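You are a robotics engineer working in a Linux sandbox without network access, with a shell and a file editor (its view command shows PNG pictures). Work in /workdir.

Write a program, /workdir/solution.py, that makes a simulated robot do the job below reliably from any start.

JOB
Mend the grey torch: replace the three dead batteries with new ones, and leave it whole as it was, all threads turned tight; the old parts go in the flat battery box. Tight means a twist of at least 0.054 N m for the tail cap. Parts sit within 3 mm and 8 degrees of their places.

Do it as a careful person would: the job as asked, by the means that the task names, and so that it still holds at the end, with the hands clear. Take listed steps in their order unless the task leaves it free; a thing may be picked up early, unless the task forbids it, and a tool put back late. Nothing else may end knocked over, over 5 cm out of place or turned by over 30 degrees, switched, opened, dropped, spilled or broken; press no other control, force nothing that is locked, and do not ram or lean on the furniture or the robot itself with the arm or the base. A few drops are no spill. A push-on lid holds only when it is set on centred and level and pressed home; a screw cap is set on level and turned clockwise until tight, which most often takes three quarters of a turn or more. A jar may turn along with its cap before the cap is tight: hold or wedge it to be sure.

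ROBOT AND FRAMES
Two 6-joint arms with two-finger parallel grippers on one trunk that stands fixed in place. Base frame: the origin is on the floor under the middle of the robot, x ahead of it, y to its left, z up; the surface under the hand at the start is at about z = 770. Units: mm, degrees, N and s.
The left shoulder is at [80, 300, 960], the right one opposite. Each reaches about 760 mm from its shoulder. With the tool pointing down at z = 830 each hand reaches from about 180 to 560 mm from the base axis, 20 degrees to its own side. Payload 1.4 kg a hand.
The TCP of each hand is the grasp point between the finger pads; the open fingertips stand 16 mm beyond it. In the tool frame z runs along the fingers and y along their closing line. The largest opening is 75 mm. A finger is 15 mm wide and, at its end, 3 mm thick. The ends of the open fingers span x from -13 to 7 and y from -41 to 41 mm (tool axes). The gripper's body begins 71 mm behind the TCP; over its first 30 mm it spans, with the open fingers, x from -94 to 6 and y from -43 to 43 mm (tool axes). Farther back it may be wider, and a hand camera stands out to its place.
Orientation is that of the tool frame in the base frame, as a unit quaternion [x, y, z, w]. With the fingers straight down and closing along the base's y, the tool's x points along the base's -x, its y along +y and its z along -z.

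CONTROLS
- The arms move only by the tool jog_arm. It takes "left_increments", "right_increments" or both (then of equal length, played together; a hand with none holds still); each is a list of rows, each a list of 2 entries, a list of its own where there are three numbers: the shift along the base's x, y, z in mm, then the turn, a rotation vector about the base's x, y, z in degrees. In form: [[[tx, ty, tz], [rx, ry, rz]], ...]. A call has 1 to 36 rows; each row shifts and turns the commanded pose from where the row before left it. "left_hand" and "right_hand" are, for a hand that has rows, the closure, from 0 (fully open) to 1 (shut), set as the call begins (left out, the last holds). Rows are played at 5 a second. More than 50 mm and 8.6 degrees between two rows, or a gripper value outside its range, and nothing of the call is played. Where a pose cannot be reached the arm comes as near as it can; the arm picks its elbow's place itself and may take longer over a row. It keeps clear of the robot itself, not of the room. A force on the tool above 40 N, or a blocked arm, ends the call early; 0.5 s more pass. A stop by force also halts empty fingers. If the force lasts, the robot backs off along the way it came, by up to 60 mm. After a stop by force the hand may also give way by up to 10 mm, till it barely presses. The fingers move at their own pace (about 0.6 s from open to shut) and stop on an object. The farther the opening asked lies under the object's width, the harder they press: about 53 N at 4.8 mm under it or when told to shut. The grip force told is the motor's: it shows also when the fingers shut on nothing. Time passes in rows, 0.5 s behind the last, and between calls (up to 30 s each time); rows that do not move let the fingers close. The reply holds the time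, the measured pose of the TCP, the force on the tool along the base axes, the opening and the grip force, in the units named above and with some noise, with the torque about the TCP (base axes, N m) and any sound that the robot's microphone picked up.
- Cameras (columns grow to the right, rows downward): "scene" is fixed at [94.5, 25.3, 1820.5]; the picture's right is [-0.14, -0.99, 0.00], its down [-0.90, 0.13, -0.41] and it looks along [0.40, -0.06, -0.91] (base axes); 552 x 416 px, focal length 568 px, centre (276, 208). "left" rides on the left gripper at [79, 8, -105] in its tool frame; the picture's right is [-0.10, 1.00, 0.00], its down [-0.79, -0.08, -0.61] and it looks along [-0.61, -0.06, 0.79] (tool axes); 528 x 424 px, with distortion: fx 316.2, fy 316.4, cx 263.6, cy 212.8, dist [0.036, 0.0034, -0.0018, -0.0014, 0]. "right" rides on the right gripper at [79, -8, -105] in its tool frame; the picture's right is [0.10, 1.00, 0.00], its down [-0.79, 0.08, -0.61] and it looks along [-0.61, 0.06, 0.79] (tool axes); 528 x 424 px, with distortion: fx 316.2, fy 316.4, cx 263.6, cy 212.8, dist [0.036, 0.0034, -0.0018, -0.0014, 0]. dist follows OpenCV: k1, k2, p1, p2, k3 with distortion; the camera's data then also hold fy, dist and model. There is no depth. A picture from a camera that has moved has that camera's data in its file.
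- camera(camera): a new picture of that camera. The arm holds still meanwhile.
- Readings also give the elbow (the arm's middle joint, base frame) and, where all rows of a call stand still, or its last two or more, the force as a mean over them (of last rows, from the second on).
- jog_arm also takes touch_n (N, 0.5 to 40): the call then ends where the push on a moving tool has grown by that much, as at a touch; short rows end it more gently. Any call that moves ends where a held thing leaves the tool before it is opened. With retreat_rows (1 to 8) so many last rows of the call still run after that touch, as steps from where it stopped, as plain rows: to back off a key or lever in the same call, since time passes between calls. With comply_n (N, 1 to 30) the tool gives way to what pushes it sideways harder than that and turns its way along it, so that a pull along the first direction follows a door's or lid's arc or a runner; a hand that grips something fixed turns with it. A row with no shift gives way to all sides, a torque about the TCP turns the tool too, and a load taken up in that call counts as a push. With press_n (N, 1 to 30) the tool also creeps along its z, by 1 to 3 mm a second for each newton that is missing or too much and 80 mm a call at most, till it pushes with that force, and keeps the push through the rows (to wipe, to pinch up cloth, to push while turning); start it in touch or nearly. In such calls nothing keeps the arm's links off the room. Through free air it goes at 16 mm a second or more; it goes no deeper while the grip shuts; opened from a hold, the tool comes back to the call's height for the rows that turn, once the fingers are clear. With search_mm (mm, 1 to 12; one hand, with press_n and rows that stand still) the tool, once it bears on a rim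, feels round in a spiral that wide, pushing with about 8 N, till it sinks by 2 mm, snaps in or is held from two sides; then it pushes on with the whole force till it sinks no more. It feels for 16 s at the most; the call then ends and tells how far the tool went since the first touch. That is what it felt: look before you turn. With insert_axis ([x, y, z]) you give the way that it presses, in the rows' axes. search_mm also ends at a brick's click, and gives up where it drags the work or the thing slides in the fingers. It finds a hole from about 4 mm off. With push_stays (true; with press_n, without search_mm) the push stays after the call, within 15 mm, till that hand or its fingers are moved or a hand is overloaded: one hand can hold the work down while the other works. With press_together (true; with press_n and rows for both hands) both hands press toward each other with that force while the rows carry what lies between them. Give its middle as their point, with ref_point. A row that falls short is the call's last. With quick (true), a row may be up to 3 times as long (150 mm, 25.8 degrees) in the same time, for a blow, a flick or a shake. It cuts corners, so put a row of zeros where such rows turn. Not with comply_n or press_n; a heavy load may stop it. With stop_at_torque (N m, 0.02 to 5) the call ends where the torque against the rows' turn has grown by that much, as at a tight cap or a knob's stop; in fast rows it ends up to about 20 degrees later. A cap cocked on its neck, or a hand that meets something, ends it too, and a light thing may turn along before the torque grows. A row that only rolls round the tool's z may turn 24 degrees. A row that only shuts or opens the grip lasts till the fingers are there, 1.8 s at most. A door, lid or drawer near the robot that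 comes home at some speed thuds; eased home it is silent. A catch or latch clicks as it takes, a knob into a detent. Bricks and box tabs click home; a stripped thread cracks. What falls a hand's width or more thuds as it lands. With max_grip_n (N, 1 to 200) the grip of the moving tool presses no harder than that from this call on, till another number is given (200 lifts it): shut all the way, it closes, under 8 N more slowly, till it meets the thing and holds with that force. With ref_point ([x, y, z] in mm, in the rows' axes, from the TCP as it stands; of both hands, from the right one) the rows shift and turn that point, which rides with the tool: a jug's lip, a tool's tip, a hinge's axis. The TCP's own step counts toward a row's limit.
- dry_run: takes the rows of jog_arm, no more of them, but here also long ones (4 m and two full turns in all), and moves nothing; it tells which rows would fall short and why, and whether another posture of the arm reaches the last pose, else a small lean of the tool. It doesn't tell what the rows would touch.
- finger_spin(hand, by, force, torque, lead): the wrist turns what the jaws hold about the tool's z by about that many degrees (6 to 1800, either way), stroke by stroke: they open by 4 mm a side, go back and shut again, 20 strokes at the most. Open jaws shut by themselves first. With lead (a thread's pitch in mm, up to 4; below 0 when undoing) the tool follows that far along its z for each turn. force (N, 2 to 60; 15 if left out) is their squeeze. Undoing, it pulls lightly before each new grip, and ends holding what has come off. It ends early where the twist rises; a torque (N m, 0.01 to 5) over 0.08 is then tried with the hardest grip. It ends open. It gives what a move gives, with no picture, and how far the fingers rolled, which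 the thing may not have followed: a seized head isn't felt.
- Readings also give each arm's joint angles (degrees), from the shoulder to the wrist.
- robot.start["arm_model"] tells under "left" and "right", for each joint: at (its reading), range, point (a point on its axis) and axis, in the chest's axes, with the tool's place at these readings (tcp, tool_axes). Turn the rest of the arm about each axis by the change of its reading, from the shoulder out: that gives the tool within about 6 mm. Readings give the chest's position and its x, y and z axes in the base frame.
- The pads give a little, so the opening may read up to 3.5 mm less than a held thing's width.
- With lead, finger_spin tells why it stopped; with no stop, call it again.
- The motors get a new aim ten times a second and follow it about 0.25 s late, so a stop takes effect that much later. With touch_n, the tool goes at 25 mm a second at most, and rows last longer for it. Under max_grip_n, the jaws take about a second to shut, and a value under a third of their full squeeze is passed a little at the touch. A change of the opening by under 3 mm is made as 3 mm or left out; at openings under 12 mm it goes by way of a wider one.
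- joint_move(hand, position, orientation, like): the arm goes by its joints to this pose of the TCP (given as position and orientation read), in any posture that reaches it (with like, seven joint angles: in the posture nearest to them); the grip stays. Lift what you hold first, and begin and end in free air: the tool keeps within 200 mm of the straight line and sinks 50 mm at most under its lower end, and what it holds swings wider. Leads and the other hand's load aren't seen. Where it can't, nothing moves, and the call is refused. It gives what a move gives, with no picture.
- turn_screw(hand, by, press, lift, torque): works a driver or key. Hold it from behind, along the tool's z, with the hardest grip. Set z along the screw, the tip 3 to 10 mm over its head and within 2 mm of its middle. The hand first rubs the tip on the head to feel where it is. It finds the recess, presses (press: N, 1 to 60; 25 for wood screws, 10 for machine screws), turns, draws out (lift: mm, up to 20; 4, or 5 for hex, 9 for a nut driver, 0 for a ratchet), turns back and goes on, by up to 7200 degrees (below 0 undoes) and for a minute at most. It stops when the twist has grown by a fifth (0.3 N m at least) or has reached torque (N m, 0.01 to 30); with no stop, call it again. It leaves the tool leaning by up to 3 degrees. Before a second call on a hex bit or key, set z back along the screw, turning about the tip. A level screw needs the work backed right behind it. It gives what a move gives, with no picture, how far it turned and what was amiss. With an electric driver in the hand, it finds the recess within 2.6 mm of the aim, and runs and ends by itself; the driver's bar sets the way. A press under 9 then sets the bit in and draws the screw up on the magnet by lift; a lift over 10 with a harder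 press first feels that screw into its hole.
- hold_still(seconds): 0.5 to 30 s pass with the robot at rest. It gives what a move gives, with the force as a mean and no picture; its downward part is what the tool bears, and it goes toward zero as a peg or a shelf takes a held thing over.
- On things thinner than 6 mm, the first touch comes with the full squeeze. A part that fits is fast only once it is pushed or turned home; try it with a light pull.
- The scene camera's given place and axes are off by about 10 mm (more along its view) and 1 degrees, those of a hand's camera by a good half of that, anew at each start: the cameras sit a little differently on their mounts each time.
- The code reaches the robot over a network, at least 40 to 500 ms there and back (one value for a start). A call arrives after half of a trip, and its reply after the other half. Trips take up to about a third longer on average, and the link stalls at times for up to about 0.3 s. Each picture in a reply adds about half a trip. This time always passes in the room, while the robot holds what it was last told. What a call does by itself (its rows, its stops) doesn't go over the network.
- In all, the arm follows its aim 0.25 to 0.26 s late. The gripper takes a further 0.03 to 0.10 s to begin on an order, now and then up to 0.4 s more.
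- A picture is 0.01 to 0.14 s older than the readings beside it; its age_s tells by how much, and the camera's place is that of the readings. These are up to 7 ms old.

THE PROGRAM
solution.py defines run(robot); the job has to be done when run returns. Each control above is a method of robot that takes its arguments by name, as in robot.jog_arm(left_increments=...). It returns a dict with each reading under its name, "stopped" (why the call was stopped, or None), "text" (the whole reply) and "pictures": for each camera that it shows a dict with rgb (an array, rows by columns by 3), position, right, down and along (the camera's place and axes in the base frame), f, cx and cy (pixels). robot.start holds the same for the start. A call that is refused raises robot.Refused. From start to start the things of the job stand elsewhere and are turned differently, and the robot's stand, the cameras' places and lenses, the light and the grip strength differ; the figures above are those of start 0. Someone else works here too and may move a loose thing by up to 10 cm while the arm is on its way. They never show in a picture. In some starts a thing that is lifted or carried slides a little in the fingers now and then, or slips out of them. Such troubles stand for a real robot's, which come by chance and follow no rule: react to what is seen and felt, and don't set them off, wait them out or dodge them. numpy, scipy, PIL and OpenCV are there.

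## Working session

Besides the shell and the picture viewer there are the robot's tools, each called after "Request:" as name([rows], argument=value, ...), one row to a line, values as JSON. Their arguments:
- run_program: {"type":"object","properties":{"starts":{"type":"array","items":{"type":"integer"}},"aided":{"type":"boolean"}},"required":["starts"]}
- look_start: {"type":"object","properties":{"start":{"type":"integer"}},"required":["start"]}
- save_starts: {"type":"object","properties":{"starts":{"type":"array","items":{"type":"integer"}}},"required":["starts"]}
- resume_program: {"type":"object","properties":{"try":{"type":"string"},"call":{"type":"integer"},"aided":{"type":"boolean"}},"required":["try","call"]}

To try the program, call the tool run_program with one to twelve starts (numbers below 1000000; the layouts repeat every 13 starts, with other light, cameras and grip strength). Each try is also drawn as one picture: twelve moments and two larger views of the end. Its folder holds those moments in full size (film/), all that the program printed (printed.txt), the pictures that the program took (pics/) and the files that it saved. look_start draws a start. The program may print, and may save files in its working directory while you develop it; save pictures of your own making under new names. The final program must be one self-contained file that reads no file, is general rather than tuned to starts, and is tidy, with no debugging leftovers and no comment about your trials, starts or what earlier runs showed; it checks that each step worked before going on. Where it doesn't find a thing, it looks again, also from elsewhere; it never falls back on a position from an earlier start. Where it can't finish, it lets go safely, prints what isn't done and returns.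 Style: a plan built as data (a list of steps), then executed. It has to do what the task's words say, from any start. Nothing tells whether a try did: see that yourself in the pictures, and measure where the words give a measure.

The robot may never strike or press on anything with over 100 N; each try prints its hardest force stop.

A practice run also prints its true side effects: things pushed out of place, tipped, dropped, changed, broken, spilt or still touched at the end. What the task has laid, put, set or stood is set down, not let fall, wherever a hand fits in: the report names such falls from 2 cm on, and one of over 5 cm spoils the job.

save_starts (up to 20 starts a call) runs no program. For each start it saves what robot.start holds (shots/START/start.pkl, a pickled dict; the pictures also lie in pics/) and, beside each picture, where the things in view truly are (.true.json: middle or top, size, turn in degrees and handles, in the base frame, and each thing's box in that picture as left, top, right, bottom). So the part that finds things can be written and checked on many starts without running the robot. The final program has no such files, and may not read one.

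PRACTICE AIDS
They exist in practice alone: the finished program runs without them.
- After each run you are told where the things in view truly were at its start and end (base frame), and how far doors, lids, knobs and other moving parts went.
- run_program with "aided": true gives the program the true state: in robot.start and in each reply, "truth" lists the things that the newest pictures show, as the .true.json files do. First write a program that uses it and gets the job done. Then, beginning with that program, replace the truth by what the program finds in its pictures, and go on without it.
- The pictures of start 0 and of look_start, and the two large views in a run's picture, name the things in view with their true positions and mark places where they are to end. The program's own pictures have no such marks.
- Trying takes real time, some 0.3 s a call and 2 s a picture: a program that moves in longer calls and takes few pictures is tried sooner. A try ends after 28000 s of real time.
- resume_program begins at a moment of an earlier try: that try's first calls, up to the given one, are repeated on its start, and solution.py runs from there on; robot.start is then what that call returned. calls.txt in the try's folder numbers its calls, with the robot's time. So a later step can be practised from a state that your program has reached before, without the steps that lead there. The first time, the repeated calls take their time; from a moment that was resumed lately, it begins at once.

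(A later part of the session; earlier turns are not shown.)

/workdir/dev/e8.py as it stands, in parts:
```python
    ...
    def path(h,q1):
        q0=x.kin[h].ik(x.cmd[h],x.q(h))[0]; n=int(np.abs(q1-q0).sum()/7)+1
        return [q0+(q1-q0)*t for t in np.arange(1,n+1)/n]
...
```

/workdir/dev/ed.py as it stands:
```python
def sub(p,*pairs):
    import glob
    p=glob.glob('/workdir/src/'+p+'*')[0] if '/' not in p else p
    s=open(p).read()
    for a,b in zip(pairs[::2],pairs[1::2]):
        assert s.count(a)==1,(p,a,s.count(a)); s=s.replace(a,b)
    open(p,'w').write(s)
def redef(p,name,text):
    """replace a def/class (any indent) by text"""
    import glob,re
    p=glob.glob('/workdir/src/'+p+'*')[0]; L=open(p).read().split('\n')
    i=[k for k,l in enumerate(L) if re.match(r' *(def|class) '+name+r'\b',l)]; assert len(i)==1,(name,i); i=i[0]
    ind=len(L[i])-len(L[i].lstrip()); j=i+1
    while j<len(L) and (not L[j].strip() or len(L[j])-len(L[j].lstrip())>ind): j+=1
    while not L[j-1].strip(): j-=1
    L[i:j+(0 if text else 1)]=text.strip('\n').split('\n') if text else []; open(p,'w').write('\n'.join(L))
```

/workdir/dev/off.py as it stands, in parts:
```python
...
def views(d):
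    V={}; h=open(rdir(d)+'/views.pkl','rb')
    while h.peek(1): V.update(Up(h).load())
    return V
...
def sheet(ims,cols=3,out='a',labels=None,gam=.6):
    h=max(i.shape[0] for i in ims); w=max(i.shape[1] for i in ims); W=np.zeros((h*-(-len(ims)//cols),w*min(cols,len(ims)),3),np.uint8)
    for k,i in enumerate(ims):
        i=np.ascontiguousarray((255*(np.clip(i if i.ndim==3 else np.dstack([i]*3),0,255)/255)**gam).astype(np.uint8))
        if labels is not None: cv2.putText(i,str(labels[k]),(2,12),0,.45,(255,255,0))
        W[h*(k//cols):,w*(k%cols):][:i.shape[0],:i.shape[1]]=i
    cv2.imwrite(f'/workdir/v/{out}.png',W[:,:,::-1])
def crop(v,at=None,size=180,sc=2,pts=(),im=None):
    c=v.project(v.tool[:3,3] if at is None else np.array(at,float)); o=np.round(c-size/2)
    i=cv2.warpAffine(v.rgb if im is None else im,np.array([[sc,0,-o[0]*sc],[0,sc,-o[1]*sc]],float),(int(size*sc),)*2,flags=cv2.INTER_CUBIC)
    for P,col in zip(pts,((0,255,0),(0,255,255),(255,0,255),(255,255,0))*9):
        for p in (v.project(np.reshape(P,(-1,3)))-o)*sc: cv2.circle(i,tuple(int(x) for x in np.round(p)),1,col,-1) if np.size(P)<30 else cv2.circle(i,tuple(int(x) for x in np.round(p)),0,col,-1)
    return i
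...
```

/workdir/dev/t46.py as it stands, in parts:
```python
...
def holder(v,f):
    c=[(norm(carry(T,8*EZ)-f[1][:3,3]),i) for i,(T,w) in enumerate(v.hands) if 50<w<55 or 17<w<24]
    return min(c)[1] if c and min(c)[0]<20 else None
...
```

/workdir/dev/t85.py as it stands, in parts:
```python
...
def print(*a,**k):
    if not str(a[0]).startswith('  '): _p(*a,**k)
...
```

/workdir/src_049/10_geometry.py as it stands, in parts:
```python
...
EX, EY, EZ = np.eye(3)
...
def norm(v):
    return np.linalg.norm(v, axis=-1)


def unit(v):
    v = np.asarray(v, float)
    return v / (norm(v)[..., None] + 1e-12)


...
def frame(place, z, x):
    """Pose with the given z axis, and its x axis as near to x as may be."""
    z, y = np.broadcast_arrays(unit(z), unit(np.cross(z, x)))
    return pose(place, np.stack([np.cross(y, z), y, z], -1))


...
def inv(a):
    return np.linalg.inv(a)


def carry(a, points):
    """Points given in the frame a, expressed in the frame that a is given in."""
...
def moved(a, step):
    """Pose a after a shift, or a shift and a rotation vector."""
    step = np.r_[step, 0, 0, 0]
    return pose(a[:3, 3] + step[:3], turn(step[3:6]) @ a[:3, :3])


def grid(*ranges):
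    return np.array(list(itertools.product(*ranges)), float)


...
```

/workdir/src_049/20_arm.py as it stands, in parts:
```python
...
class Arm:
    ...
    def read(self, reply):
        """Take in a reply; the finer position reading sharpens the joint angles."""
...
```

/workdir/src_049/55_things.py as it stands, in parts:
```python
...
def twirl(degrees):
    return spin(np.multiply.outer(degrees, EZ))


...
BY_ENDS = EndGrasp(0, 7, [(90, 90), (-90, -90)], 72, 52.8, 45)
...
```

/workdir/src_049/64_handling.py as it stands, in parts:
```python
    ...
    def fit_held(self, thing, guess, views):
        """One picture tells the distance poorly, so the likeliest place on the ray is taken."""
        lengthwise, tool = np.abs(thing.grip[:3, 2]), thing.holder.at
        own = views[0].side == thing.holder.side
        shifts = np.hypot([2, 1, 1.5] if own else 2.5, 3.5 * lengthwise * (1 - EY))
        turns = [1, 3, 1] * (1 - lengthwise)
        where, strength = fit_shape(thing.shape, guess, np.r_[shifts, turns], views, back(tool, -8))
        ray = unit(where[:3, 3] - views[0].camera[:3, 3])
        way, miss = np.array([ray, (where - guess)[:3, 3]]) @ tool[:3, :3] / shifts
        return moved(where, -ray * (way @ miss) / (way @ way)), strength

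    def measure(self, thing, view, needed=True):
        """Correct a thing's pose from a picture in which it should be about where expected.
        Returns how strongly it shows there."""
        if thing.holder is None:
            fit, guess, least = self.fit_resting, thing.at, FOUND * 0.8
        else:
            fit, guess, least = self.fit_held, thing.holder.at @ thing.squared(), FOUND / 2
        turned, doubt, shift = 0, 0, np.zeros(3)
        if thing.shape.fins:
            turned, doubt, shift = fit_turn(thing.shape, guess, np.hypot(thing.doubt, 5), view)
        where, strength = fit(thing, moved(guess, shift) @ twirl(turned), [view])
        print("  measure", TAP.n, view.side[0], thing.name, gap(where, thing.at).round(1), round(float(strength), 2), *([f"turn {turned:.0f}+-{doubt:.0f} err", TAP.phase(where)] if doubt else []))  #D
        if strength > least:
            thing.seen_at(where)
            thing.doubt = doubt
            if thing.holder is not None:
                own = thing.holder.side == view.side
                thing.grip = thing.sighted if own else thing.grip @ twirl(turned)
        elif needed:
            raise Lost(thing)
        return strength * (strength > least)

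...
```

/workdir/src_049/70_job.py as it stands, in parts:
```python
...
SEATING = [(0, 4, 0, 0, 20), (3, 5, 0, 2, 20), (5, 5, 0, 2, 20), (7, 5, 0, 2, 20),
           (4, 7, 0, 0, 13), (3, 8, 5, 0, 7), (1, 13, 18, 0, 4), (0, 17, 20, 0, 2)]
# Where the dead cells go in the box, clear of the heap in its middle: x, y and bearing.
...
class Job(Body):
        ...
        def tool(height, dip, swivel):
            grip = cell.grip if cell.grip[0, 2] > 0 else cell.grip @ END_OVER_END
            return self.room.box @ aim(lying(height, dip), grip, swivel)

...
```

View /workdir/v/a.png

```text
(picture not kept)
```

```bash
cd /workdir; sed -n 140,200p src/45_shapes.py; sed -n 226,309p src/45_shapes.py; cat dev/off.py | head -50
```

```text
        ridge = -gaussian_filter1d(drop.sum(2), 2, order=1) * 20
        self.scores = np.log1p(np.where((paints[seen] == "line")[:, None], np.maximum(ridge, 0),
                                        contrast))

    def slopes(self, about):
        """By how many pixels each piece moves for a step along and about the axes of a pose."""
        middles = self.points.mean(1)
        nudges = np.array([about @ moved(np.eye(4), step) @ inv(about) for step in np.eye(6) / 10])
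        shifts = self.view.project(carry(nudges, middles)) - self.view.project(middles)
        return 10 * (shifts * self.normals).sum(2)


def fit_shape(shape, guess, spread, views, about=None):
    """The pose near guess at which the shape's outline suits the views best.

    spread tells how far off the guess may be, along and about the axes of a pose. Returns
    the pose and by how much the edges there stand out."""
    def rate(steps):
        columns = np.float32(4 * (steps @ slopes + reach))
        rows = np.broadcast_to(np.arange(len(table), dtype=np.float32), columns.shape).copy()
        edges = cv2.remap(table, columns, rows, cv2.INTER_LINEAR).sum(1)
        return edges - 0.5 * norm(steps + total) ** 2

    spread, random = np.array(spread, float), np.random.default_rng(0)
    about = pose(guess[:3, 3]) if about is None else about
    where, total = guess, np.zeros(6)
    for reach, count, blurs in (48, 15000, (2.5, 1.6, 1)), (16, 0, (1.5, 1, 0.6, 0.3)):
        outlines = [Outline(shape, where, view, reach) for view in views]
        scores = np.vstack([outline.scores for outline in outlines])
        if len(scores) < 6:
            return guess, 0.0
        scores -= scores.mean(1, keepdims=True)
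        slopes = np.hstack([outline.slopes(about) for outline in outlines]) * spread[:, None]
        steps = np.vstack([np.zeros((100, 6)), random.normal(size=(count, 6))])
        for blur in blurs:
            table = np.float32(gaussian_filter1d(scores, 4 * blur))
            scatter = inv(slopes @ slopes.T / len(table) / (0.5 * blur) ** 2 + 5 / blur * np.eye(6))
            for _ in range(3):
                best = steps[np.argsort(-rate(steps))[:100]]
                tries = random.multivariate_normal(np.zeros(6), scatter, (20, 100)) + best
                steps = np.vstack([best, *tries])
        step = steps[np.argsort(-rate(steps))[:1 if count else 20]].mean(0)
        strength = rate(step[None])[0] / len(table)
        change = about @ moved(np.eye(4), step * spread) @ inv(about)
        where, about, total = change @ where, change @ about, total + step
    return where, strength


def plus_end(cell, view, facing=None):
    """Above 0 if the ring that is printed near a cell's plus end lies up the pose's z axis.
    facing is the azimuth of the side to be looked at, if not the one toward the camera."""
    if facing is None:
        facing = azimuth(carry(inv(cell), view.camera[:3, 3]))
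    heights = np.outer([1, -1], np.arange(8, 15.5, 0.5))[..., None] + [-2.5, 0, 2.5]
    skin = 5.2 * heading(facing + np.arange(-36, 37, 6)) + heights[..., None, None] * EZ
    green = sample(view.tone[..., 1], view.project(carry(cell, skin)))
    steps = green[:, :, 1:2] - green[:, :, ::2]
    ring = np.percentile([steps.min(2), -steps.max(2)], 20, axis=-1).max((0, 2))
    print("  ring", ring)  #D
    return ring[0] - ring[1]


def stripes(shape, where, view):
    """The tones along the y axis of a pose, each taken over a stretch of its z axis."""
    points = carry(where, grid([0], np.arange(-20, 20.1, 0.25), np.linspace(-17, 17, 24)))
    sight = points + unit(view.camera[:3, 3] - points) * np.r_[2:25, 25:100:3][:, None, None]
    tones = view.values(view.tone - view.ground, points)
    tones[in_the_way(sight, view, shape).any(0)] = np.nan
    tones = tones.reshape(-1, 24, 3).swapaxes(0, 1)
    return np.where(np.isfinite(tones).sum(0) < 4, np.nan, consensus(tones))


def match_stripes(labels, tones):
    """How likely the tones are for each cross section and each shift of it, as logarithms."""
    def change(values):
        return np.diff(np.float64(values), axis=1, append=0)

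    cell, fin, outer = labels > 3, (labels > 0) & (labels < 4), np.abs(change(labels > 0))
    at_side = cv2.dilate(outer, np.ones((1, 7))) > 0
    crease = fin & (change(fin) == 0) & (change(np.ceil(labels)) != 0)
    (red, green, blue), step = tones.T, np.roll(tones, -3, 0) - np.roll(tones, 2, 0)
    rise, edge = np.arcsinh(step[:, 0] / 0.25), np.arcsinh(norm(step) / 0.15)
    line = np.arcsinh((np.roll(blue, 4) + np.roll(blue, -4) - 2 * blue) / 0.3)
    redness, light = np.clip((red - green) / 0.6, 0, 1), np.clip(blue, -1, 1.5)
    shade = np.clip(red - np.percentile(np.nan_to_num(red[32:-32], nan=-2), 92), -2, 0.2)
    clues = [(change(cell) * ~at_side, 1.28 * rise),
             (np.abs(change(cell)) * ~at_side, 0 * red - 1.29),
             (change(cell) * at_side, 0.48 * rise),
             (change(labels == 4), 0.41 * np.arcsinh(step @ [5, -5, 0])),
             (outer, 1.83 * edge),
             (crease, 0.55 * edge - 0.8),
             (labels == 4, 0.21 * redness + 0.052 * shade - 0.137),
             (labels == 5, 0.042 * shade),
             (fin, 0.036 * edge - 0.083 * redness - 0.053 * light - 0.061),
             ((labels % 1 > 0) & ~at_side, -0.185 * line)]
    return sum(where @ sliding_window_view(np.nan_to_num(worth), labels.shape[1]).T
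               for where, worth in clues)


def fit_turn(shape, guess, doubt, view):
    """By how much the carrier is turned about its axis from a guess that has some doubt.
    Returns that turn, the doubt that is left, and the shift across the line of sight."""
    square = frame(guess[:3, 3], guess[:3, 2], view.camera[:3, 3] - guess[:3, 3])
    tones = max((stripes(shape, square @ spin(slope * EX), view) for slope in range(-6, 7, 2)),
                key=lambda tones: np.nansum((tones[5:] - tones[:-5]) ** 2))
    turns, shifts = np.arange(-180, 180, 2.5), np.arange(-6, 6.1, 0.25)
    labels = cross_section(shape, turns + azimuth((inv(square) @ guess)[:3, 0]),
                           carry(inv(square), view.camera[:3, 3])[0])
    odds = match_stripes(labels, tones) - ((shifts / 2.5) ** 2 + (turns[:, None] / doubt) ** 2) / 2
    odds = np.exp(odds - odds.max())
    best = odds.sum(1).argmax()
    doubt = np.sqrt(np.average(wrap(turns - turns[best], 120) ** 2, weights=odds.sum(1)))
    return turns[best], doubt, shifts[odds[best].argmax()] * square[:3, 1]


PAINTS = {"red": [6.0, -3, -3], "white": [0.0, 2, 6], "on wood": [-4.5, 0, 8]}
FIN = np.array([11.5, 1.0, 49])
SLOTS = (0, 120, 240)
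SEAT = 6.6
SPRUNG = 1.7                               # by how much its spring shifts a cell toward plus
PLUS_FACE = frame(21.3 * EZ, EX, EZ)       # on a cell
CARRIER_END = 26.2
FRONT_RIM = pose([12, 0, -CARRIER_END])    # on the carrier
MOUTH = 38.0                               # from the middle of the torch to its open end
SPIGOT = np.array([12.5, 0, -3.8])          # a point on the lip of the cap's threaded ring
BARREL = [(0, 0, 16, -54, -21, "olive"), (0, 0, 14.1, -21, MOUTH, "olive")]
GROOVES = [(15.3, -20.5, "line"), (14.1, -14, "line"), (14.1, 17, "line"), (14.1, 27.2, "line")]
BODY_SHAPE = Shape(*BARREL, rings=GROOVES + [(12.4, MOUTH, None)])
TORCH_SHAPE = Shape(BARREL[0], (0, 0, 14.1, -21, 52.5, "olive"),
                    rings=GROOVES + [(14.1, 37.3, "line"), (10.5, 52.5, None), (2.8, 52.5, "white")])
CAP_SHAPE = Shape((0, 0, 14.1, 0, 14.5, "olive"), (0, 0, SPIGOT[0], SPIGOT[2], 0, None),
                  rings=[(10.5, 14.5, None), (2.8, 14.5, "white")])
DEAD_SHAPE = Shape((0, 0, 5.2, -22, 21.3, "red"))
FRESH_SHAPE = Shape((0, 0, 5.2, -22, 21.3, "white"), rings=[(5.1, 21.3, None), (5.2, 11.8, "line")])
RACKED_SHAPE = Shape((0, 0, 5.2, -6, 21.3, None), rings=FRESH_SHAPE.rings)
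FILLED_HOLE = Shape((0, 0, 5.2, -6, 21.3, "on wood"))


def carrier_shape(paints):
    discs = [(0, 0, 12, -CARRIER_END, -24.2, None), (0, 0, 12, 24.2, CARRIER_END, None)]
    cells = [(*SEAT * heading(slot)[:2], 5.2, -21.5, 21.5, paint)
             for slot, paint in zip(SLOTS, paints) if paint]
    return Shape(*discs, *cells, fins=[slot + 60 for slot in SLOTS])


# offline access to the solution's source
import glob,pickle,sys,time,os,json
exec(''.join(open(f).read() for f in sorted(glob.glob('/workdir/src/*.py'))))
np.set_printoptions(precision=2,suppress=True,linewidth=200)
def oldviews(d):
    log=pickle.load(open(f'/workdir/runs/{d}/log.pkl','rb')); st=log[0][2]; A={h:Arm(None,st,h) for h in('left','right')}; V=[]
    for n,kw,r in log:
        if 'left_position' in r:
            for a in A.values(): a.read(r)
        if n=='camera' and kw['camera']!='scene': V.append(View(r['pictures'][kw['camera']],A[kw['camera']]))
    return list(A.values()),V
exec(open('/workdir/dev/harness.py').read())
def rdir(d): return sorted(glob.glob('/workdir/runs/'+('*' if d=='last' else d+'*' if len(d)==3 else d)))[-1]
def views(d):
    V={}; h=open(rdir(d)+'/views.pkl','rb')
    while h.peek(1): V.update(Up(h).load())
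    return V
def state(d,n=None):
    d=rdir(d).split('/')[-1]
    fs=sorted(glob.glob(f'/workdir/runs/{d}/state_*.pkl'),key=lambda f:int(f.split('_')[-1][:-4])); return refresh(load(fs[-1] if n is None else f'/workdir/runs/{d}/state_{n}.pkl'))
def sheet(ims,cols=3,out='a',labels=None,gam=.6):
    h=max(i.shape[0] for i in ims); w=max(i.shape[1] for i in ims); W=np.zeros((h*-(-len(ims)//cols),w*min(cols,len(ims)),3),np.uint8)
    for k,i in enumerate(ims):
        i=np.ascontiguousarray((255*(np.clip(i if i.ndim==3 else np.dstack([i]*3),0,255)/255)**gam).astype(np.uint8))
        if labels is not None: cv2.putText(i,str(labels[k]),(2,12),0,.45,(255,255,0))
        W[h*(k//cols):,w*(k%cols):][:i.shape[0],:i.shape[1]]=i
    cv2.imwrite(f'/workdir/v/{out}.png',W[:,:,::-1])
def crop(v,at=None,size=180,sc=2,pts=(),im=None):
    c=v.project(v.tool[:3,3] if at is None else np.array(at,float)); o=np.round(c-size/2)
    i=cv2.warpAffine(v.rgb if im is None else im,np.array([[sc,0,-o[0]*sc],[0,sc,-o[1]*sc]],float),(int(size*sc),)*2,flags=cv2.INTER_CUBIC)
    for P,col in zip(pts,((0,255,0),(0,255,255),(255,0,255),(255,255,0))*9):
        for p in (v.project(np.reshape(P,(-1,3)))-o)*sc: cv2.circle(i,tuple(int(x) for x in np.round(p)),1,col,-1) if np.size(P)<30 else cv2.circle(i,tuple(int(x) for x in np.round(p)),0,col,-1)
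    return i
def plot(*ys,w=500,h=300,x=None,step=None):
    im=np.full((h,w,3),255,np.uint8); lo,hi=min(np.min(y) for y in ys),max(np.max(y) for y in ys)+1e-9
    Y=lambda y:h-8-(np.array(y)-lo)/(hi-lo)*(h-16); step=step or 10**np.round(np.log10((hi-lo)/5))
    for g in np.arange(np.ceil(lo/step),hi/step)*step: cv2.line(im,(0,int(Y(g))),(w,int(Y(g))),(215,)*3); cv2.putText(im,f'{g:.4g}',(0,int(Y(g))),0,.35,(0,0,0))
    for y,c in zip(ys,((255,0,0),(0,0,255),(0,150,0),(200,0,200),(0,170,170),(0,0,0))*9):
        X=np.arange(len(y)) if x is None else np.array(x); P=np.c_[(X-X.min())/np.ptp(X)*(w-40)+35,Y(y)]; cv2.polylines(im,[(P*16).astype(np.int32)],False,c,1,cv2.LINE_AA,4)
    return im
def cyl(c,ax,r,hs,step=6):
    F=frame(c,ax,[.1,.2,1]); return carry(F,[r*heading(a)+h*EZ for a in range(0,360,step) for h in hs])
def over(shape,T,v,size=140,sc=3.5): return crop(v,T[:3,3],size,sc,[Outline(shape,T,v,2).points])
```

```bash
cd /workdir; cat > dev/t81.py <<'E'
exec(open('/workdir/dev/off.py').read())
for run in sys.argv[1:]:
    V=views(run); print('==',run); last=None; line=''
    for n in sorted(V):
        v=V[n]
        if v.side!='right': continue
        for f in getattr(v,'fits',[]):
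            sh=f[0]
            if not getattr(sh,'fins',None): continue
            g,w=inv(v.tool)@f[1],inv(v.tool)@f[2]
            width=[h[1] for h in v.hands if norm(h[0][:3,3]-v.tool[:3,3])<1]
            if abs(w[1,2])<0.9 or (width and width[0]>56): continue
            ray=unit(np.array([0,0,7])-(inv(v.tool)@v.camera)[:3,3]); lat=unit(np.cross(ray,EY))
            k=len(sh.rods)-2
            line+=f' | {n}{"e" if k<3 else ""} {g[:3,3]@lat:.1f} {w[:3,3]@lat:.1f} ({f[3]:.1f})'
    print(line)
E
python3 dev/t81.py 049_start63 049_start52 049_start53 049_start54 049_start61 049_start64
```

```text
== 049_start63
 | 282 -3.3 -4.6 (0.4) | 284 -3.4 -3.8 (0.6) | 352e -2.8 -2.4 (0.8) | 368e -2.8 -2.6 (0.7) | 377e -2.4 -2.4 (0.7) | 423 -3.0 -2.4 (0.4) | 424 -3.1 -2.4 (0.5) | 426 -2.9 -2.9 (0.5) | 459 -2.9 -2.8 (0.4) | 467 -3.2 -3.0 (0.6) | 531e -4.6 -4.5 (0.4) | 549e -4.2 -4.1 (0.5) | 559e -3.0 -2.7 (0.5) | 608 -3.1 -2.8 (0.6) | 609 -3.0 -2.7 (0.6) | 614 -4.8 -5.9 (0.3) | 647 -4.4 -4.5 (0.5) | 649 -3.7 -3.9 (0.5) | 686 -2.7 -2.5 (0.7) | 691 -2.3 -2.6 (0.9) | 725 -2.9 -4.0 (0.8) | 732 -2.8 -4.1 (0.8) | 806e -3.0 -1.0 (0.6) | 825e -3.0 0.0 (0.4) | 835e -2.9 0.1 (0.3) | 885e -0.4 -0.5 (0.4) | 892e -2.9 -0.1 (0.4) | 901e -2.8 -0.1 (0.3) | 948e -2.6 -2.4 (0.6) | 951e -3.0 -0.5 (0.6) | 960e -3.0 -0.3 (0.5) | 1003e -2.5 -2.5 (0.6) | 1007e -2.2 -2.4 (0.8) | 1017e -2.2 -2.4 (0.7) | 1059e -2.4 -2.3 (0.6) | 1065e -2.6 -2.1 (0.7) | 1074e -2.7 -0.2 (0.4) | 1113e -2.5 -2.4 (0.5) | 1118e -2.5 0.2 (0.4) | 1131e -2.3 0.3 (0.4) | 1171e -2.7 0.4 (0.3) | 1176e -2.6 -0.2 (0.4) | 1186e -2.6 -0.1 (0.4) | 1230e -2.7 -0.4 (0.5) | 1235e -2.4 0.0 (0.4) | 1250e -2.7 0.1 (0.4)
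== 049_start52
 | 285 -2.6 -2.4 (0.6) | 290 -2.5 -2.5 (0.6) | 356e -2.3 -2.4 (0.6) | 376e -1.9 -1.9 (0.6) | 386e -2.2 -1.9 (0.7) | 435 -2.3 -2.1 (0.8) | 436 -2.4 -2.1 (0.8) | 442 -2.3 -2.1 (0.9) | 477 -3.1 -2.9 (0.3) | 485 -3.1 -3.1 (0.6) | 555e -3.2 -3.2 (0.5) | 571e -2.5 -2.5 (0.5) | 583e -2.9 -2.4 (0.4) | 633 -2.6 -2.3 (0.8) | 634 -2.6 -2.3 (0.8) | 642 -3.6 -3.3 (0.4) | 676 -2.7 -2.8 (0.6) | 681 -3.7 -3.7 (0.3) | 719 -4.8 -4.8 (0.5) | 723 -5.0 -5.1 (0.8) | 757 -3.4 -2.8 (0.6) | 761 -3.2 -3.2 (0.8) | 789 -3.0 -3.1 (0.8) | 793 -3.1 -3.1 (0.7) | 864e -3.3 -3.1 (0.8) | 886e -3.4 -3.1 (0.8) | 898e -3.4 -3.1 (0.8) | 940e -3.3 -3.1 (0.8) | 944e -3.3 -3.1 (0.8) | 954e -3.3 -3.1 (0.8) | 1005 -3.4 -3.2 (0.8) | 1009 -3.5 -3.3 (0.7)
== 049_start53
 | 365 -3.7 -3.8 (0.6) | 370 -3.7 -3.3 (0.5) | 435e -3.4 -3.3 (0.9) | 455e -3.5 -3.3 (0.6) | 463e -3.4 -3.3 (0.6) | 511 -3.6 -3.5 (0.6) | 512 -3.5 -3.5 (0.6) | 518 -3.6 -3.6 (0.7) | 552 -0.1 -0.7 (0.5) | 556 -0.8 -1.0 (0.7) | 580 -0.8 -0.6 (0.6) | 584 -0.7 -0.6 (0.6) | 639e -0.5 -0.3 (0.7) | 656e -0.3 -0.1 (0.7) | 665e -0.5 -0.1 (0.7) | 700 -0.7 -0.3 (0.8) | 701 -0.6 -0.4 (0.8) | 706 -0.6 -0.3 (0.8) | 741 -3.5 -3.6 (0.6) | 747 -3.6 -3.4 (0.6) | 808e -3.5 -3.1 (0.6) | 827e -3.3 -3.0 (0.6) | 838e -3.3 -3.0 (0.6) | 884 -3.3 -3.2 (0.8) | 888 -3.5 -3.2 (0.8)
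== 049_start54
 | 272 -2.1 -1.8 (0.5) | 275 -3.4 -3.3 (0.6) | 336e -1.7 -1.8 (0.8) | 354e -2.0 -1.9 (0.7) | 365e -1.8 -1.8 (0.7) | 414 -3.1 -3.3 (0.6) | 415 -3.8 -3.7 (0.6) | 422 -3.9 -3.2 (0.7) | 458 -1.9 -1.8 (0.8) | 462 -2.0 -1.8 (0.7) | 489 -1.6 -1.8 (0.7) | 494 -0.7 -0.7 (0.7) | 562e 0.7 1.0 (0.8) | 578e 0.6 0.9 (0.8) | 586e 0.6 1.0 (0.8) | 614 0.4 2.0 (0.7) | 624 2.0 2.1 (0.6) | 634 1.8 1.9 (0.5) | 648e 1.8 2.4 (0.8) | 652e 1.8 2.3 (0.5)
== 049_start61
 | 262 -36.3 -37.4 (0.5) | 264 -22.6 -22.4 (0.5) | 266 -3.5 -2.9 (0.4) | 273 -4.9 -4.2 (0.5) | 279 -4.9 -4.5 (0.5) | 347e -3.4 -3.3 (0.6) | 362e -3.6 -3.3 (0.6) | 371e -3.5 -3.3 (0.6) | 422 -3.9 -3.7 (0.7) | 423 -3.9 -3.7 (0.7) | 427 -3.6 -3.5 (0.5) | 449 -38.3 -38.6 (0.6) | 452 -22.2 -22.5 (0.5) | 455 -6.1 -6.0 (0.4) | 464 -3.2 -3.1 (0.7) | 469 -3.3 -3.1 (0.6) | 539e -3.0 -3.0 (0.6) | 555e -3.2 -3.0 (0.5) | 563e -3.2 -3.0 (0.5) | 613 -3.2 -3.4 (0.7) | 614 -3.3 -3.4 (0.7) | 619 -3.1 -3.1 (0.7) | 656 -3.7 -4.1 (0.4) | 659 -4.5 -4.5 (0.5) | 690 -4.5 -4.3 (0.5) | 693 -4.9 -4.8 (0.5) | 750e -4.2 -4.1 (0.6) | 778e -4.4 -6.2 (0.2) | 787e -4.0 -2.1 (0.3) | 830 -4.3 -4.5 (0.4) | 835 -4.3 -3.9 (0.6)
== 049_start64
 | 286 -37.3 -37.6 (0.6) | 288 -19.5 -20.1 (0.7) | 290 -4.1 -4.2 (0.6) | 298 -3.5 -3.3 (0.7) | 304 -3.2 -3.2 (0.8) | 370e -2.2 -2.3 (0.9) | 393e -2.3 -2.3 (0.7) | 404e -2.3 -2.3 (0.8) | 450 -2.4 -2.4 (0.9) | 451 -2.4 -2.4 (0.9) | 456 -2.3 -2.3 (0.9) | 491 -2.6 -2.6 (0.4) | 497 -2.8 -2.7 (0.6) | 524 -2.0 -1.9 (0.6) | 527 -1.1 -1.0 (0.6) | 591e -2.2 -1.9 (0.5) | 605e -2.3 -2.2 (0.5) | 614e -1.4 -1.6 (0.4) | 661 -0.6 -0.4 (0.7) | 662 -0.5 -0.4 (0.6) | 667 -1.3 -0.5 (0.7) | 699 -2.4 -2.4 (0.5) | 701 -2.1 -2.2 (0.8) | 726 -35.2 -35.0 (0.6) | 728 -20.6 -20.6 (0.5) | 730 -3.9 -5.0 (0.4) | 738 -1.3 -1.1 (0.6) | 743 -1.3 -1.2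 (0.5) | 769 -0.2 -0.3 (0.6) | 775 0.1 -0.2 (0.6) | 839e -0.1 0.1 (0.6) | 853e -0.1 0.1 (0.4) | 861e -0.0 0.1 (0.4) | 912 0.2 0.2 (0.5) | 915 0.6 1.0 (0.7) | 1025 84.5 86.0 (0.1) | 1025 84.5 86.0 (0.1) | 1081 -7.0 -2.1 (0.1) | 1081 -7.0 -2.3 (0.1) | 1100 63.8 58.0 (0.1) | 1100 63.8 58.0 (0.1) | 1100 -11.0 -16.3 (0.1) | 1100 -11.0 -15.9 (0.2) | 1118 22.8 26.9 (0.1) | 1118 22.8 26.5 (0.1) | 1137 73.1 79.9 (0.1) | 1137 73.1 79.8 (0.1) | 1137 -2.1 -1.5 (0.1) | 1137 -2.1 -1.8 (0.2) | 1153 11.4 16.7 (0.1) | 1153 11.4 16.5 (0.2) | 1172 67.2 60.6 (0.1) | 1172 67.2 73.3 (0.1) | 1172 -7.9 -6.3 (0.2) | 1172 -7.9 -9.2 (0.2) | 1190 -5.2 -0.5 (0.2) | 1190 -5.2 -0.7 (0.2) | 1209 66.1 58.6 (0.1) | 1209 66.1 58.6 (0.1) | 1209 -12.0 -15.3 (0.2) | 1209 -12.0 -15.8 (0.2) | 1225 87.3 93.4 (0.1) | 1225 87.3 93.4 (0.1) | 1225 4.4 9.6 (0.1) | 1225 4.4 9.2 (0.1)
```

```bash
cd /workdir; cat > dev/t82.py <<'E'
exec(open('/workdir/dev/off.py').read())
ims=[];L=[];tot=0
for run in sorted(glob.glob('/workdir/runs/049_start*')):
    run=run.split('/')[-1]; V=views(run)
    for n in sorted(V):
        v=V[n]; F=[f for f in getattr(v,'fits',[]) if getattr(f[0],'fins',None)]
        if len(F)!=1: continue
        f=F[0]; sq=frame(f[1][:3,3],f[1][:3,2],v.camera[:3,3]-f[1][:3,3]); d=carry(inv(sq),f[2][:3,3]); tot+=1
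        if abs(d[1])>1.5 and not(run.endswith('63') and n>800 and v.side=='right') and not (run.endswith('54') and n>660):
            def box(T):
                s=frame(T[:3,3],T[:3,2],v.camera[:3,3]-T[:3,3]); return carry(s,grid([0],[-12,12],np.linspace(-26,26,60)))
            size=int(75*316/norm(v.camera[:3,3]-f[1][:3,3]))
            ims.append(cv2.resize(crop(v,f[1][:3,3],size,250/size,[box(f[1]),[],box(f[2])][::2]),(250,250))); L.append(f'{run[-2:]} {n}{v.side[0]} {d[1]:.1f} {f[3]:.2f}')
print(tot,len(ims)); sheet(ims[:30],6,labels=L)
E
python3 dev/t82.py
```

```text
686 29
```

View /workdir/v/a.png

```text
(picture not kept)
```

```bash
cd /workdir; cat > /tmp/p.py <<'E'
import sys; sys.path.insert(0,'/workdir/dev')
from ed import *
sub('64','''        where, strength = fit(thing, moved(guess, shift) @ twirl(turned), [view])
''','''        where, strength = moved(guess, shift) @ twirl(turned), 1
        own = thing.holder is not None and thing.holder.side == view.side
        if not (own and thing.grasp is BY_ENDS):   # that grasp leaves nothing else in doubt
            where, strength = fit(thing, where, [view])
''','''                own = thing.holder.side == view.side
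                thing.grip''','''                thing.grip''')
sub('70','(1, 13, 18, 0, 4), (0, 17, 20, 0, 2)]','(1, 13, 18, 0, 5), (0, 17, 20, 0, 4)]')
E
python3 /tmp/p.py; awk '/mark 414/,/FAILED/' runs/049_start54/log.txt | cut -c1-170 | grep -v "choose look\|choose make" | head -120
```

```text
== mark 414 t=758 put in new cell 1 08:16 333 MB
  measure 415 r carrier [-0.2  0.3  0.3  6.6  3.2  1.7] 0.61 turn 8+-5 err -14
  askew [103.7 136.3]
  choose hand over the carrier [379.27  28.89 875.09  30.1    5.93  52.28 -55.12   0.98] 1.27
  measure 422 r carrier [ 1.  -0.3  0.2  2.3  0.9  0.3] 0.66 turn 2+-5 err -15
  measure 425 l carrier [-0.2 -1.   2.7 -4.7 -1.8 -0.8] 0.65 turn -5+-5 err -11
  measure 430 l carrier [-0.3 -1.   0.3 -8.9 -4.6 -0.5] 0.69 turn -10+-7 err -3
  measure 433 l carrier [ 0.3  0.4  0.7 -1.9 -1.7 -0.6] 0.57 turn -2+-7 err 4
  grip 436 carrier 20.4
  choose hand over the carrier [310.17  -1.67 909.98 -12.57  11.01 -59.59  47.05   0.58] 2.24
  measure 445 l carrier [ -3.2  -1.8   3.5 -11.4   3.9  -3.7] 0.39 turn -12+-17 err 20
  measure 448 r carrier [ 1.6  2.  -4.9 21.2 -6.2  4.7] 0.62 turn 22+-9 err 0
  measure 450 r carrier [ 0.3  0.   0.2  0.1  0.1 -0.5] 0.6 turn 0+-4 err 3
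  measure 452 r carrier [-0.   0.1  0.6  2.7 -0.2 -0.5] 0.58 turn 2+-3 err 3
  grip 454 carrier 53.1
  measure 458 r carrier [-0.5  0.1 -0.3  2.2 -1.2  0.7] 0.77 turn 2+-4 err 0
  askew [ 11.39 108.63]
  choose pull a cell [ 356.96  -14.33  898.15 -162.1   -10.28  -77.89  -15.4     0.35] 3.71
  measure 462 r carrier [-0.   0.   0.1 -0.1  0.4  0. ] 0.74 turn 0+-3 err 0
  measure 465 l carrier [ 0.6 -0.5  2.3 -2.  -1.  -1.6] 0.54 turn 2+-6 err -2
  measure 470 l carrier [-0.   0.6 -0.4 -2.3 -1.1 -0. ] 0.41 turn 2+-9 err -6
  ring [0.07 0.46]
  grip 481 dead cell 8.7
  pull 483 7 2.6 8.7
  ! 484 jog_arm stopped in row 5 (left hand): the held thing left the tool; the commanded pose is now the measured one ['stopped in row 5 (left hand): the held thing left
pull out dead cell 2: stopped in row 5 (left hand): the held thing left the tool; the commanded pose is now the measured one
  TROUBLE 484 ['carry_out', 'pull_cell', 'comes_free', 'press', 'play']
  measure 489 r carrier [-0.2 -0.5 -1.9 -0.2  0.6  0.5] 0.69 turn 0+-6 err -4
  askew [ 16.37 103.63]
  choose pull a cell [ 391.88   -7.42  929.67 -176.73  -70.    -82.25 -168.08    0.81] 4.0
  measure 494 r carrier [ 0.6 -0.9  0.2  0.9  0.2  2.3] 0.71 turn -2+-5 err -1
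  measure 497 l carrier [ 0.2  1.2  1.6 -1.3 -0.3 -4.8] 0.7 turn 5+-4 err -7
  measure 500 l carrier [-4.3 -4.4 -4.  -1.1  0.  -2.3] 0.39 turn 2+-4 err -13
  ring [-0.03  0.05]
  grip 513 dead cell 9.0
  pull 515 7 3.0 9.0
  pull 516 10 38.9 9.0
  measure 519 l dead cell [ 0.  0.  0.  0.  0. -0.] 0.0
== mark 519 t=934 pull out dead cell 2 08:23 333 MB
  choose set down the dead cell [371.46 -16.17  -7.58 180.     0.33   0.04] 0.58
  measure 522 l dead cell [ 0.  0.  0. -0.  0. -0.] 0.0
  unsettled 529 [-0.19  0.27  0.23 -0.4   0.22  0.1 ]
  measure 534 l dead cell [ 3.1  0.2 -0.4  0.   0.4 -0.2] 1.1
== mark 534 t=962 lay dead cell 2 aside 08:24 333 MB
  choose pick up the new cell [-87.88   0.5 ] 3.47
  measure 537 l new cell [ 1.1  1.3 -0.1  0.1  0.   0. ] 0.43
  measure 540 l new cell [ 0.7  0.5  0.1  0.1  0.  -0. ] 0.47
  measure 542 l new cell [ 0.  -0.  -0.   0.1  0.   0. ] 0.41
  grip 545 new cell 9.3
  choose set down the new cell [388.46 407.56 -16.94 180.     0.     0.2 ] 0.62
  measure 548 l new cell [ 0.  0.  0. -0. -0.  0.] 0.0
  unsettled 556 [-1.95 -0.89 -1.02 -0.15  0.44  0.02]
  measure 561 l new cell [-3.  -0.5 -1.1  0.   0.8 -0. ] 1.03
== mark 561 t=1009 fetch new cell 2 08:26 333 MB
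  measure 562 r carrier [ 5.3 -0.9  2.   3.4 -1.4  9.3] 0.83 turn -10+-3 err 2
  askew [11.37]
  choose pick up the new cell [-0.52  0.05] 0.57
  measure 565 l new cell [ 4.3 -0.1 -1.3  0.   0.6  0.3] 1.33
  measure 569 l new cell [ 1.3 -0.  -0.6 -0.   0.4 -0.2] 1.37
  measure 573 l new cell [-0.5  0.2 -0.3 -0.   0.4 -0.2] 1.3
  grip 574 new cell 8.4
  measure 576 l new cell [ 0.6 -0.4  0.1 -0.   0.5  0.1] 1.14
  choose put in a cell [ 377.01   -5.73  934.4  -166.11  -19.91  -76.66  -74.36    0.91] 4.21
  measure 578 r carrier [ 0.  -0.1  0.1  0.  -0.1 -0. ] 0.78 turn 0+-2 err 1
  measure 580 l carrier [-0.3  1.7 -3.1 -6.9 -1.2 -2.6] 0.98 turn 8+-5 err -7
  measure 584 l carrier [ 0.6  0.2  0.5  0.  -0.6  0.3] 0.49 turn 0+-6 err -10
  measure 586 l new cell [ 0.2  0.3 -0.3 -0.1 -0.3  0.5] 0.96
  measure 586 l carrier [ 0.   0.1  0.  -0.  -0.1  0.1] 0.49 turn 0+-6 err -10
  measure 586 r new cell [ 1.6 -1.  -0.7  0.1 -0.2  0.1] 1.02
  measure 586 r carrier [-0.  -1.6  3.1  6.8  2.   2.5] 0.81 turn -8+-2 err -3
  both [15.8  1.4 -6.4] [15.6  1.7 -6.5] [13.3  6.3 -6.8] [13.4  1.6 -7.4]
  ring [ 0.48 -0.02]
  feel 594 0 4 [-5.5  1.  -0.2  0.1 20.1 -0.2] 6.0 3.0
  ! 596 jog_arm stopped in row 4 (left hand): the held thing left the tool; the commanded pose is now the measured one ['heard: thud', 'stopped in row 4 (left hand): the 
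put in new cell 2: stopped in row 4 (left hand): the held thing left the tool; the commanded pose is now the measured one
  TROUBLE 596 ['carry_out', 'put_in_cell', 'seat_cell', 'feel_in', 'press', 'play']
  push 608 3.4000000000000004 [ 0.   4.1 -7.5]
  push 609 8.5 [-4.5  6.8  4.6]
  push 610 17 [-7.9  8.   9.1]
  measure 614 r carrier [ 0.5 -3.9  2.9  2.3  0.8  0.6] 0.67 turn -2+-6 err 2
  proud 614 [ -6.   -0.1 -19.8  -6.2  -0.1  20.2] 0.61 [1.2, -0.0]
  ring [-0.04 -0.02]
  push 618 4.0 [-6.1  3.2 -6.6]
  push 619 10.0 [-8.3  7.2  4.2]
  push 620 20 [-11.4   8.2  12.2]
  measure 624 r carrier [ 0.1 -0.2  0.2  0.  -0.2  0.2] 0.56 turn 0+-3 err 3
  proud 624 [ -4.1   0.1 -19.3  -3.9   0.   20.7] 0.47 [1.2, -0.0]
  ring [-0.02 -0.07]
  push 628 4.800000000000001 [-8.9  3.1 -2.8]
  push 629 12.0 [-10.1   3.9   3.6]
  push 630 24 [-13.3   3.7  11.6]
  measure 634 r carrier [-0.2 -0.1  0.1 -0.1  0.2 -0.1] 0.54 turn 0+-5 err 5
  proud 634 [ -3.9  -0.  -19.4  -4.   -0.   20.6] 0.47 [1.2, -0.0]
  ring [-0.02 -0.12]
put in new cell 2: the new cell is not where it should be
  TROUBLE 634 ['carry_out', 'put_in_cell']
  spot new cell [0.64, 0.64, 0.45, 0.45] [(array([340.,  55., 772.]), 1.25), (array([340.,  55., 771.]), 1.37), (array([ 360., -144.,  772.]), 0.25), (array([ 360., -143.
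  measure 648 r carrier [-0.2 -0.2 -0.1 -2.2 -0.8 -0.9] 0.83 turn 2+-2 err 0
  askew [11.37]
  choose pick up the new cell [-0.29  0.2 ] 101.95
    cost [0.32] [-0.3  0.2]
      [('left', array([38., 42., 92., 45., 90., 27.]), np.float64(43.0))] room [-4.7]
      [('left', array([38., 37., 88., 55., 90., 27.]), np.float64(33.0))] room [44.7]
      [('left', array([38., 38., 89., 53., 90., 27.]), np.float64(36.0))] room [31.7]
  choose pick up the new cell [-0.02  0.47] 101.78
    cost [0.14] [-0.   0.5]
      [('left', array([36., 50., 81., 58., 86., 25.]), np.float64(31.0))] room [-4.9]
      [('left', array([36., 47., 73., 68., 86., 25.]), np.float64(20.0))] room [44.8]
      [('left', array([36., 46., 78., 64., 86., 25.]), np.float64(24.0))] room [30.3]
  choose set down the carrier [282.88  -5.65   0.43  -1.88 -12.     0.44] 1.5
  measure 652 r carrier [-0.2  0.3  0.3 -0.  -0.3  0.2] 0.53 turn 0+-3 err 1
  unsettled 662 [-0.57 -0.7  -1.41 -0.19  0.06 -0.01]
  measure 667 r carrier [  0.2  11.5   3.  -10.    0.2  -0.6] 0.23 turn -10+-16 err 35
put in new cell 2: the carrier is not where it should be
  TROUBLE 667 ['carry_out', 'put_in_cell', 'seat_cell', 'hold', 'bring_near', 'put_down', 'set_down', 'measure']
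  spot carrier [0.62, 0.62, 0.48, 0.48] [(array([365., -10., 771.]), 0.35), (array([365., -10., 771.]), 0.39), (array([ 261., -147.,  780.]), 0.13), (array([ 263., -159.,
  choose pick up the carrier [-0.11  0.96] 1.36
  measure 682 l carrier [  -2.2    2.7   -1.4 -175.     1.4   -1.1] 0.4 turn -175+-11 err -35
  measure 686 l carrier [-0.2 -1.5 -1.5 -0.  -0.  -0.1] 0.44 turn 0+-8 err -35
  unsettled 697 [ 4.34 -4.04 -5.03 -0.14 -1.42  0.01]
```

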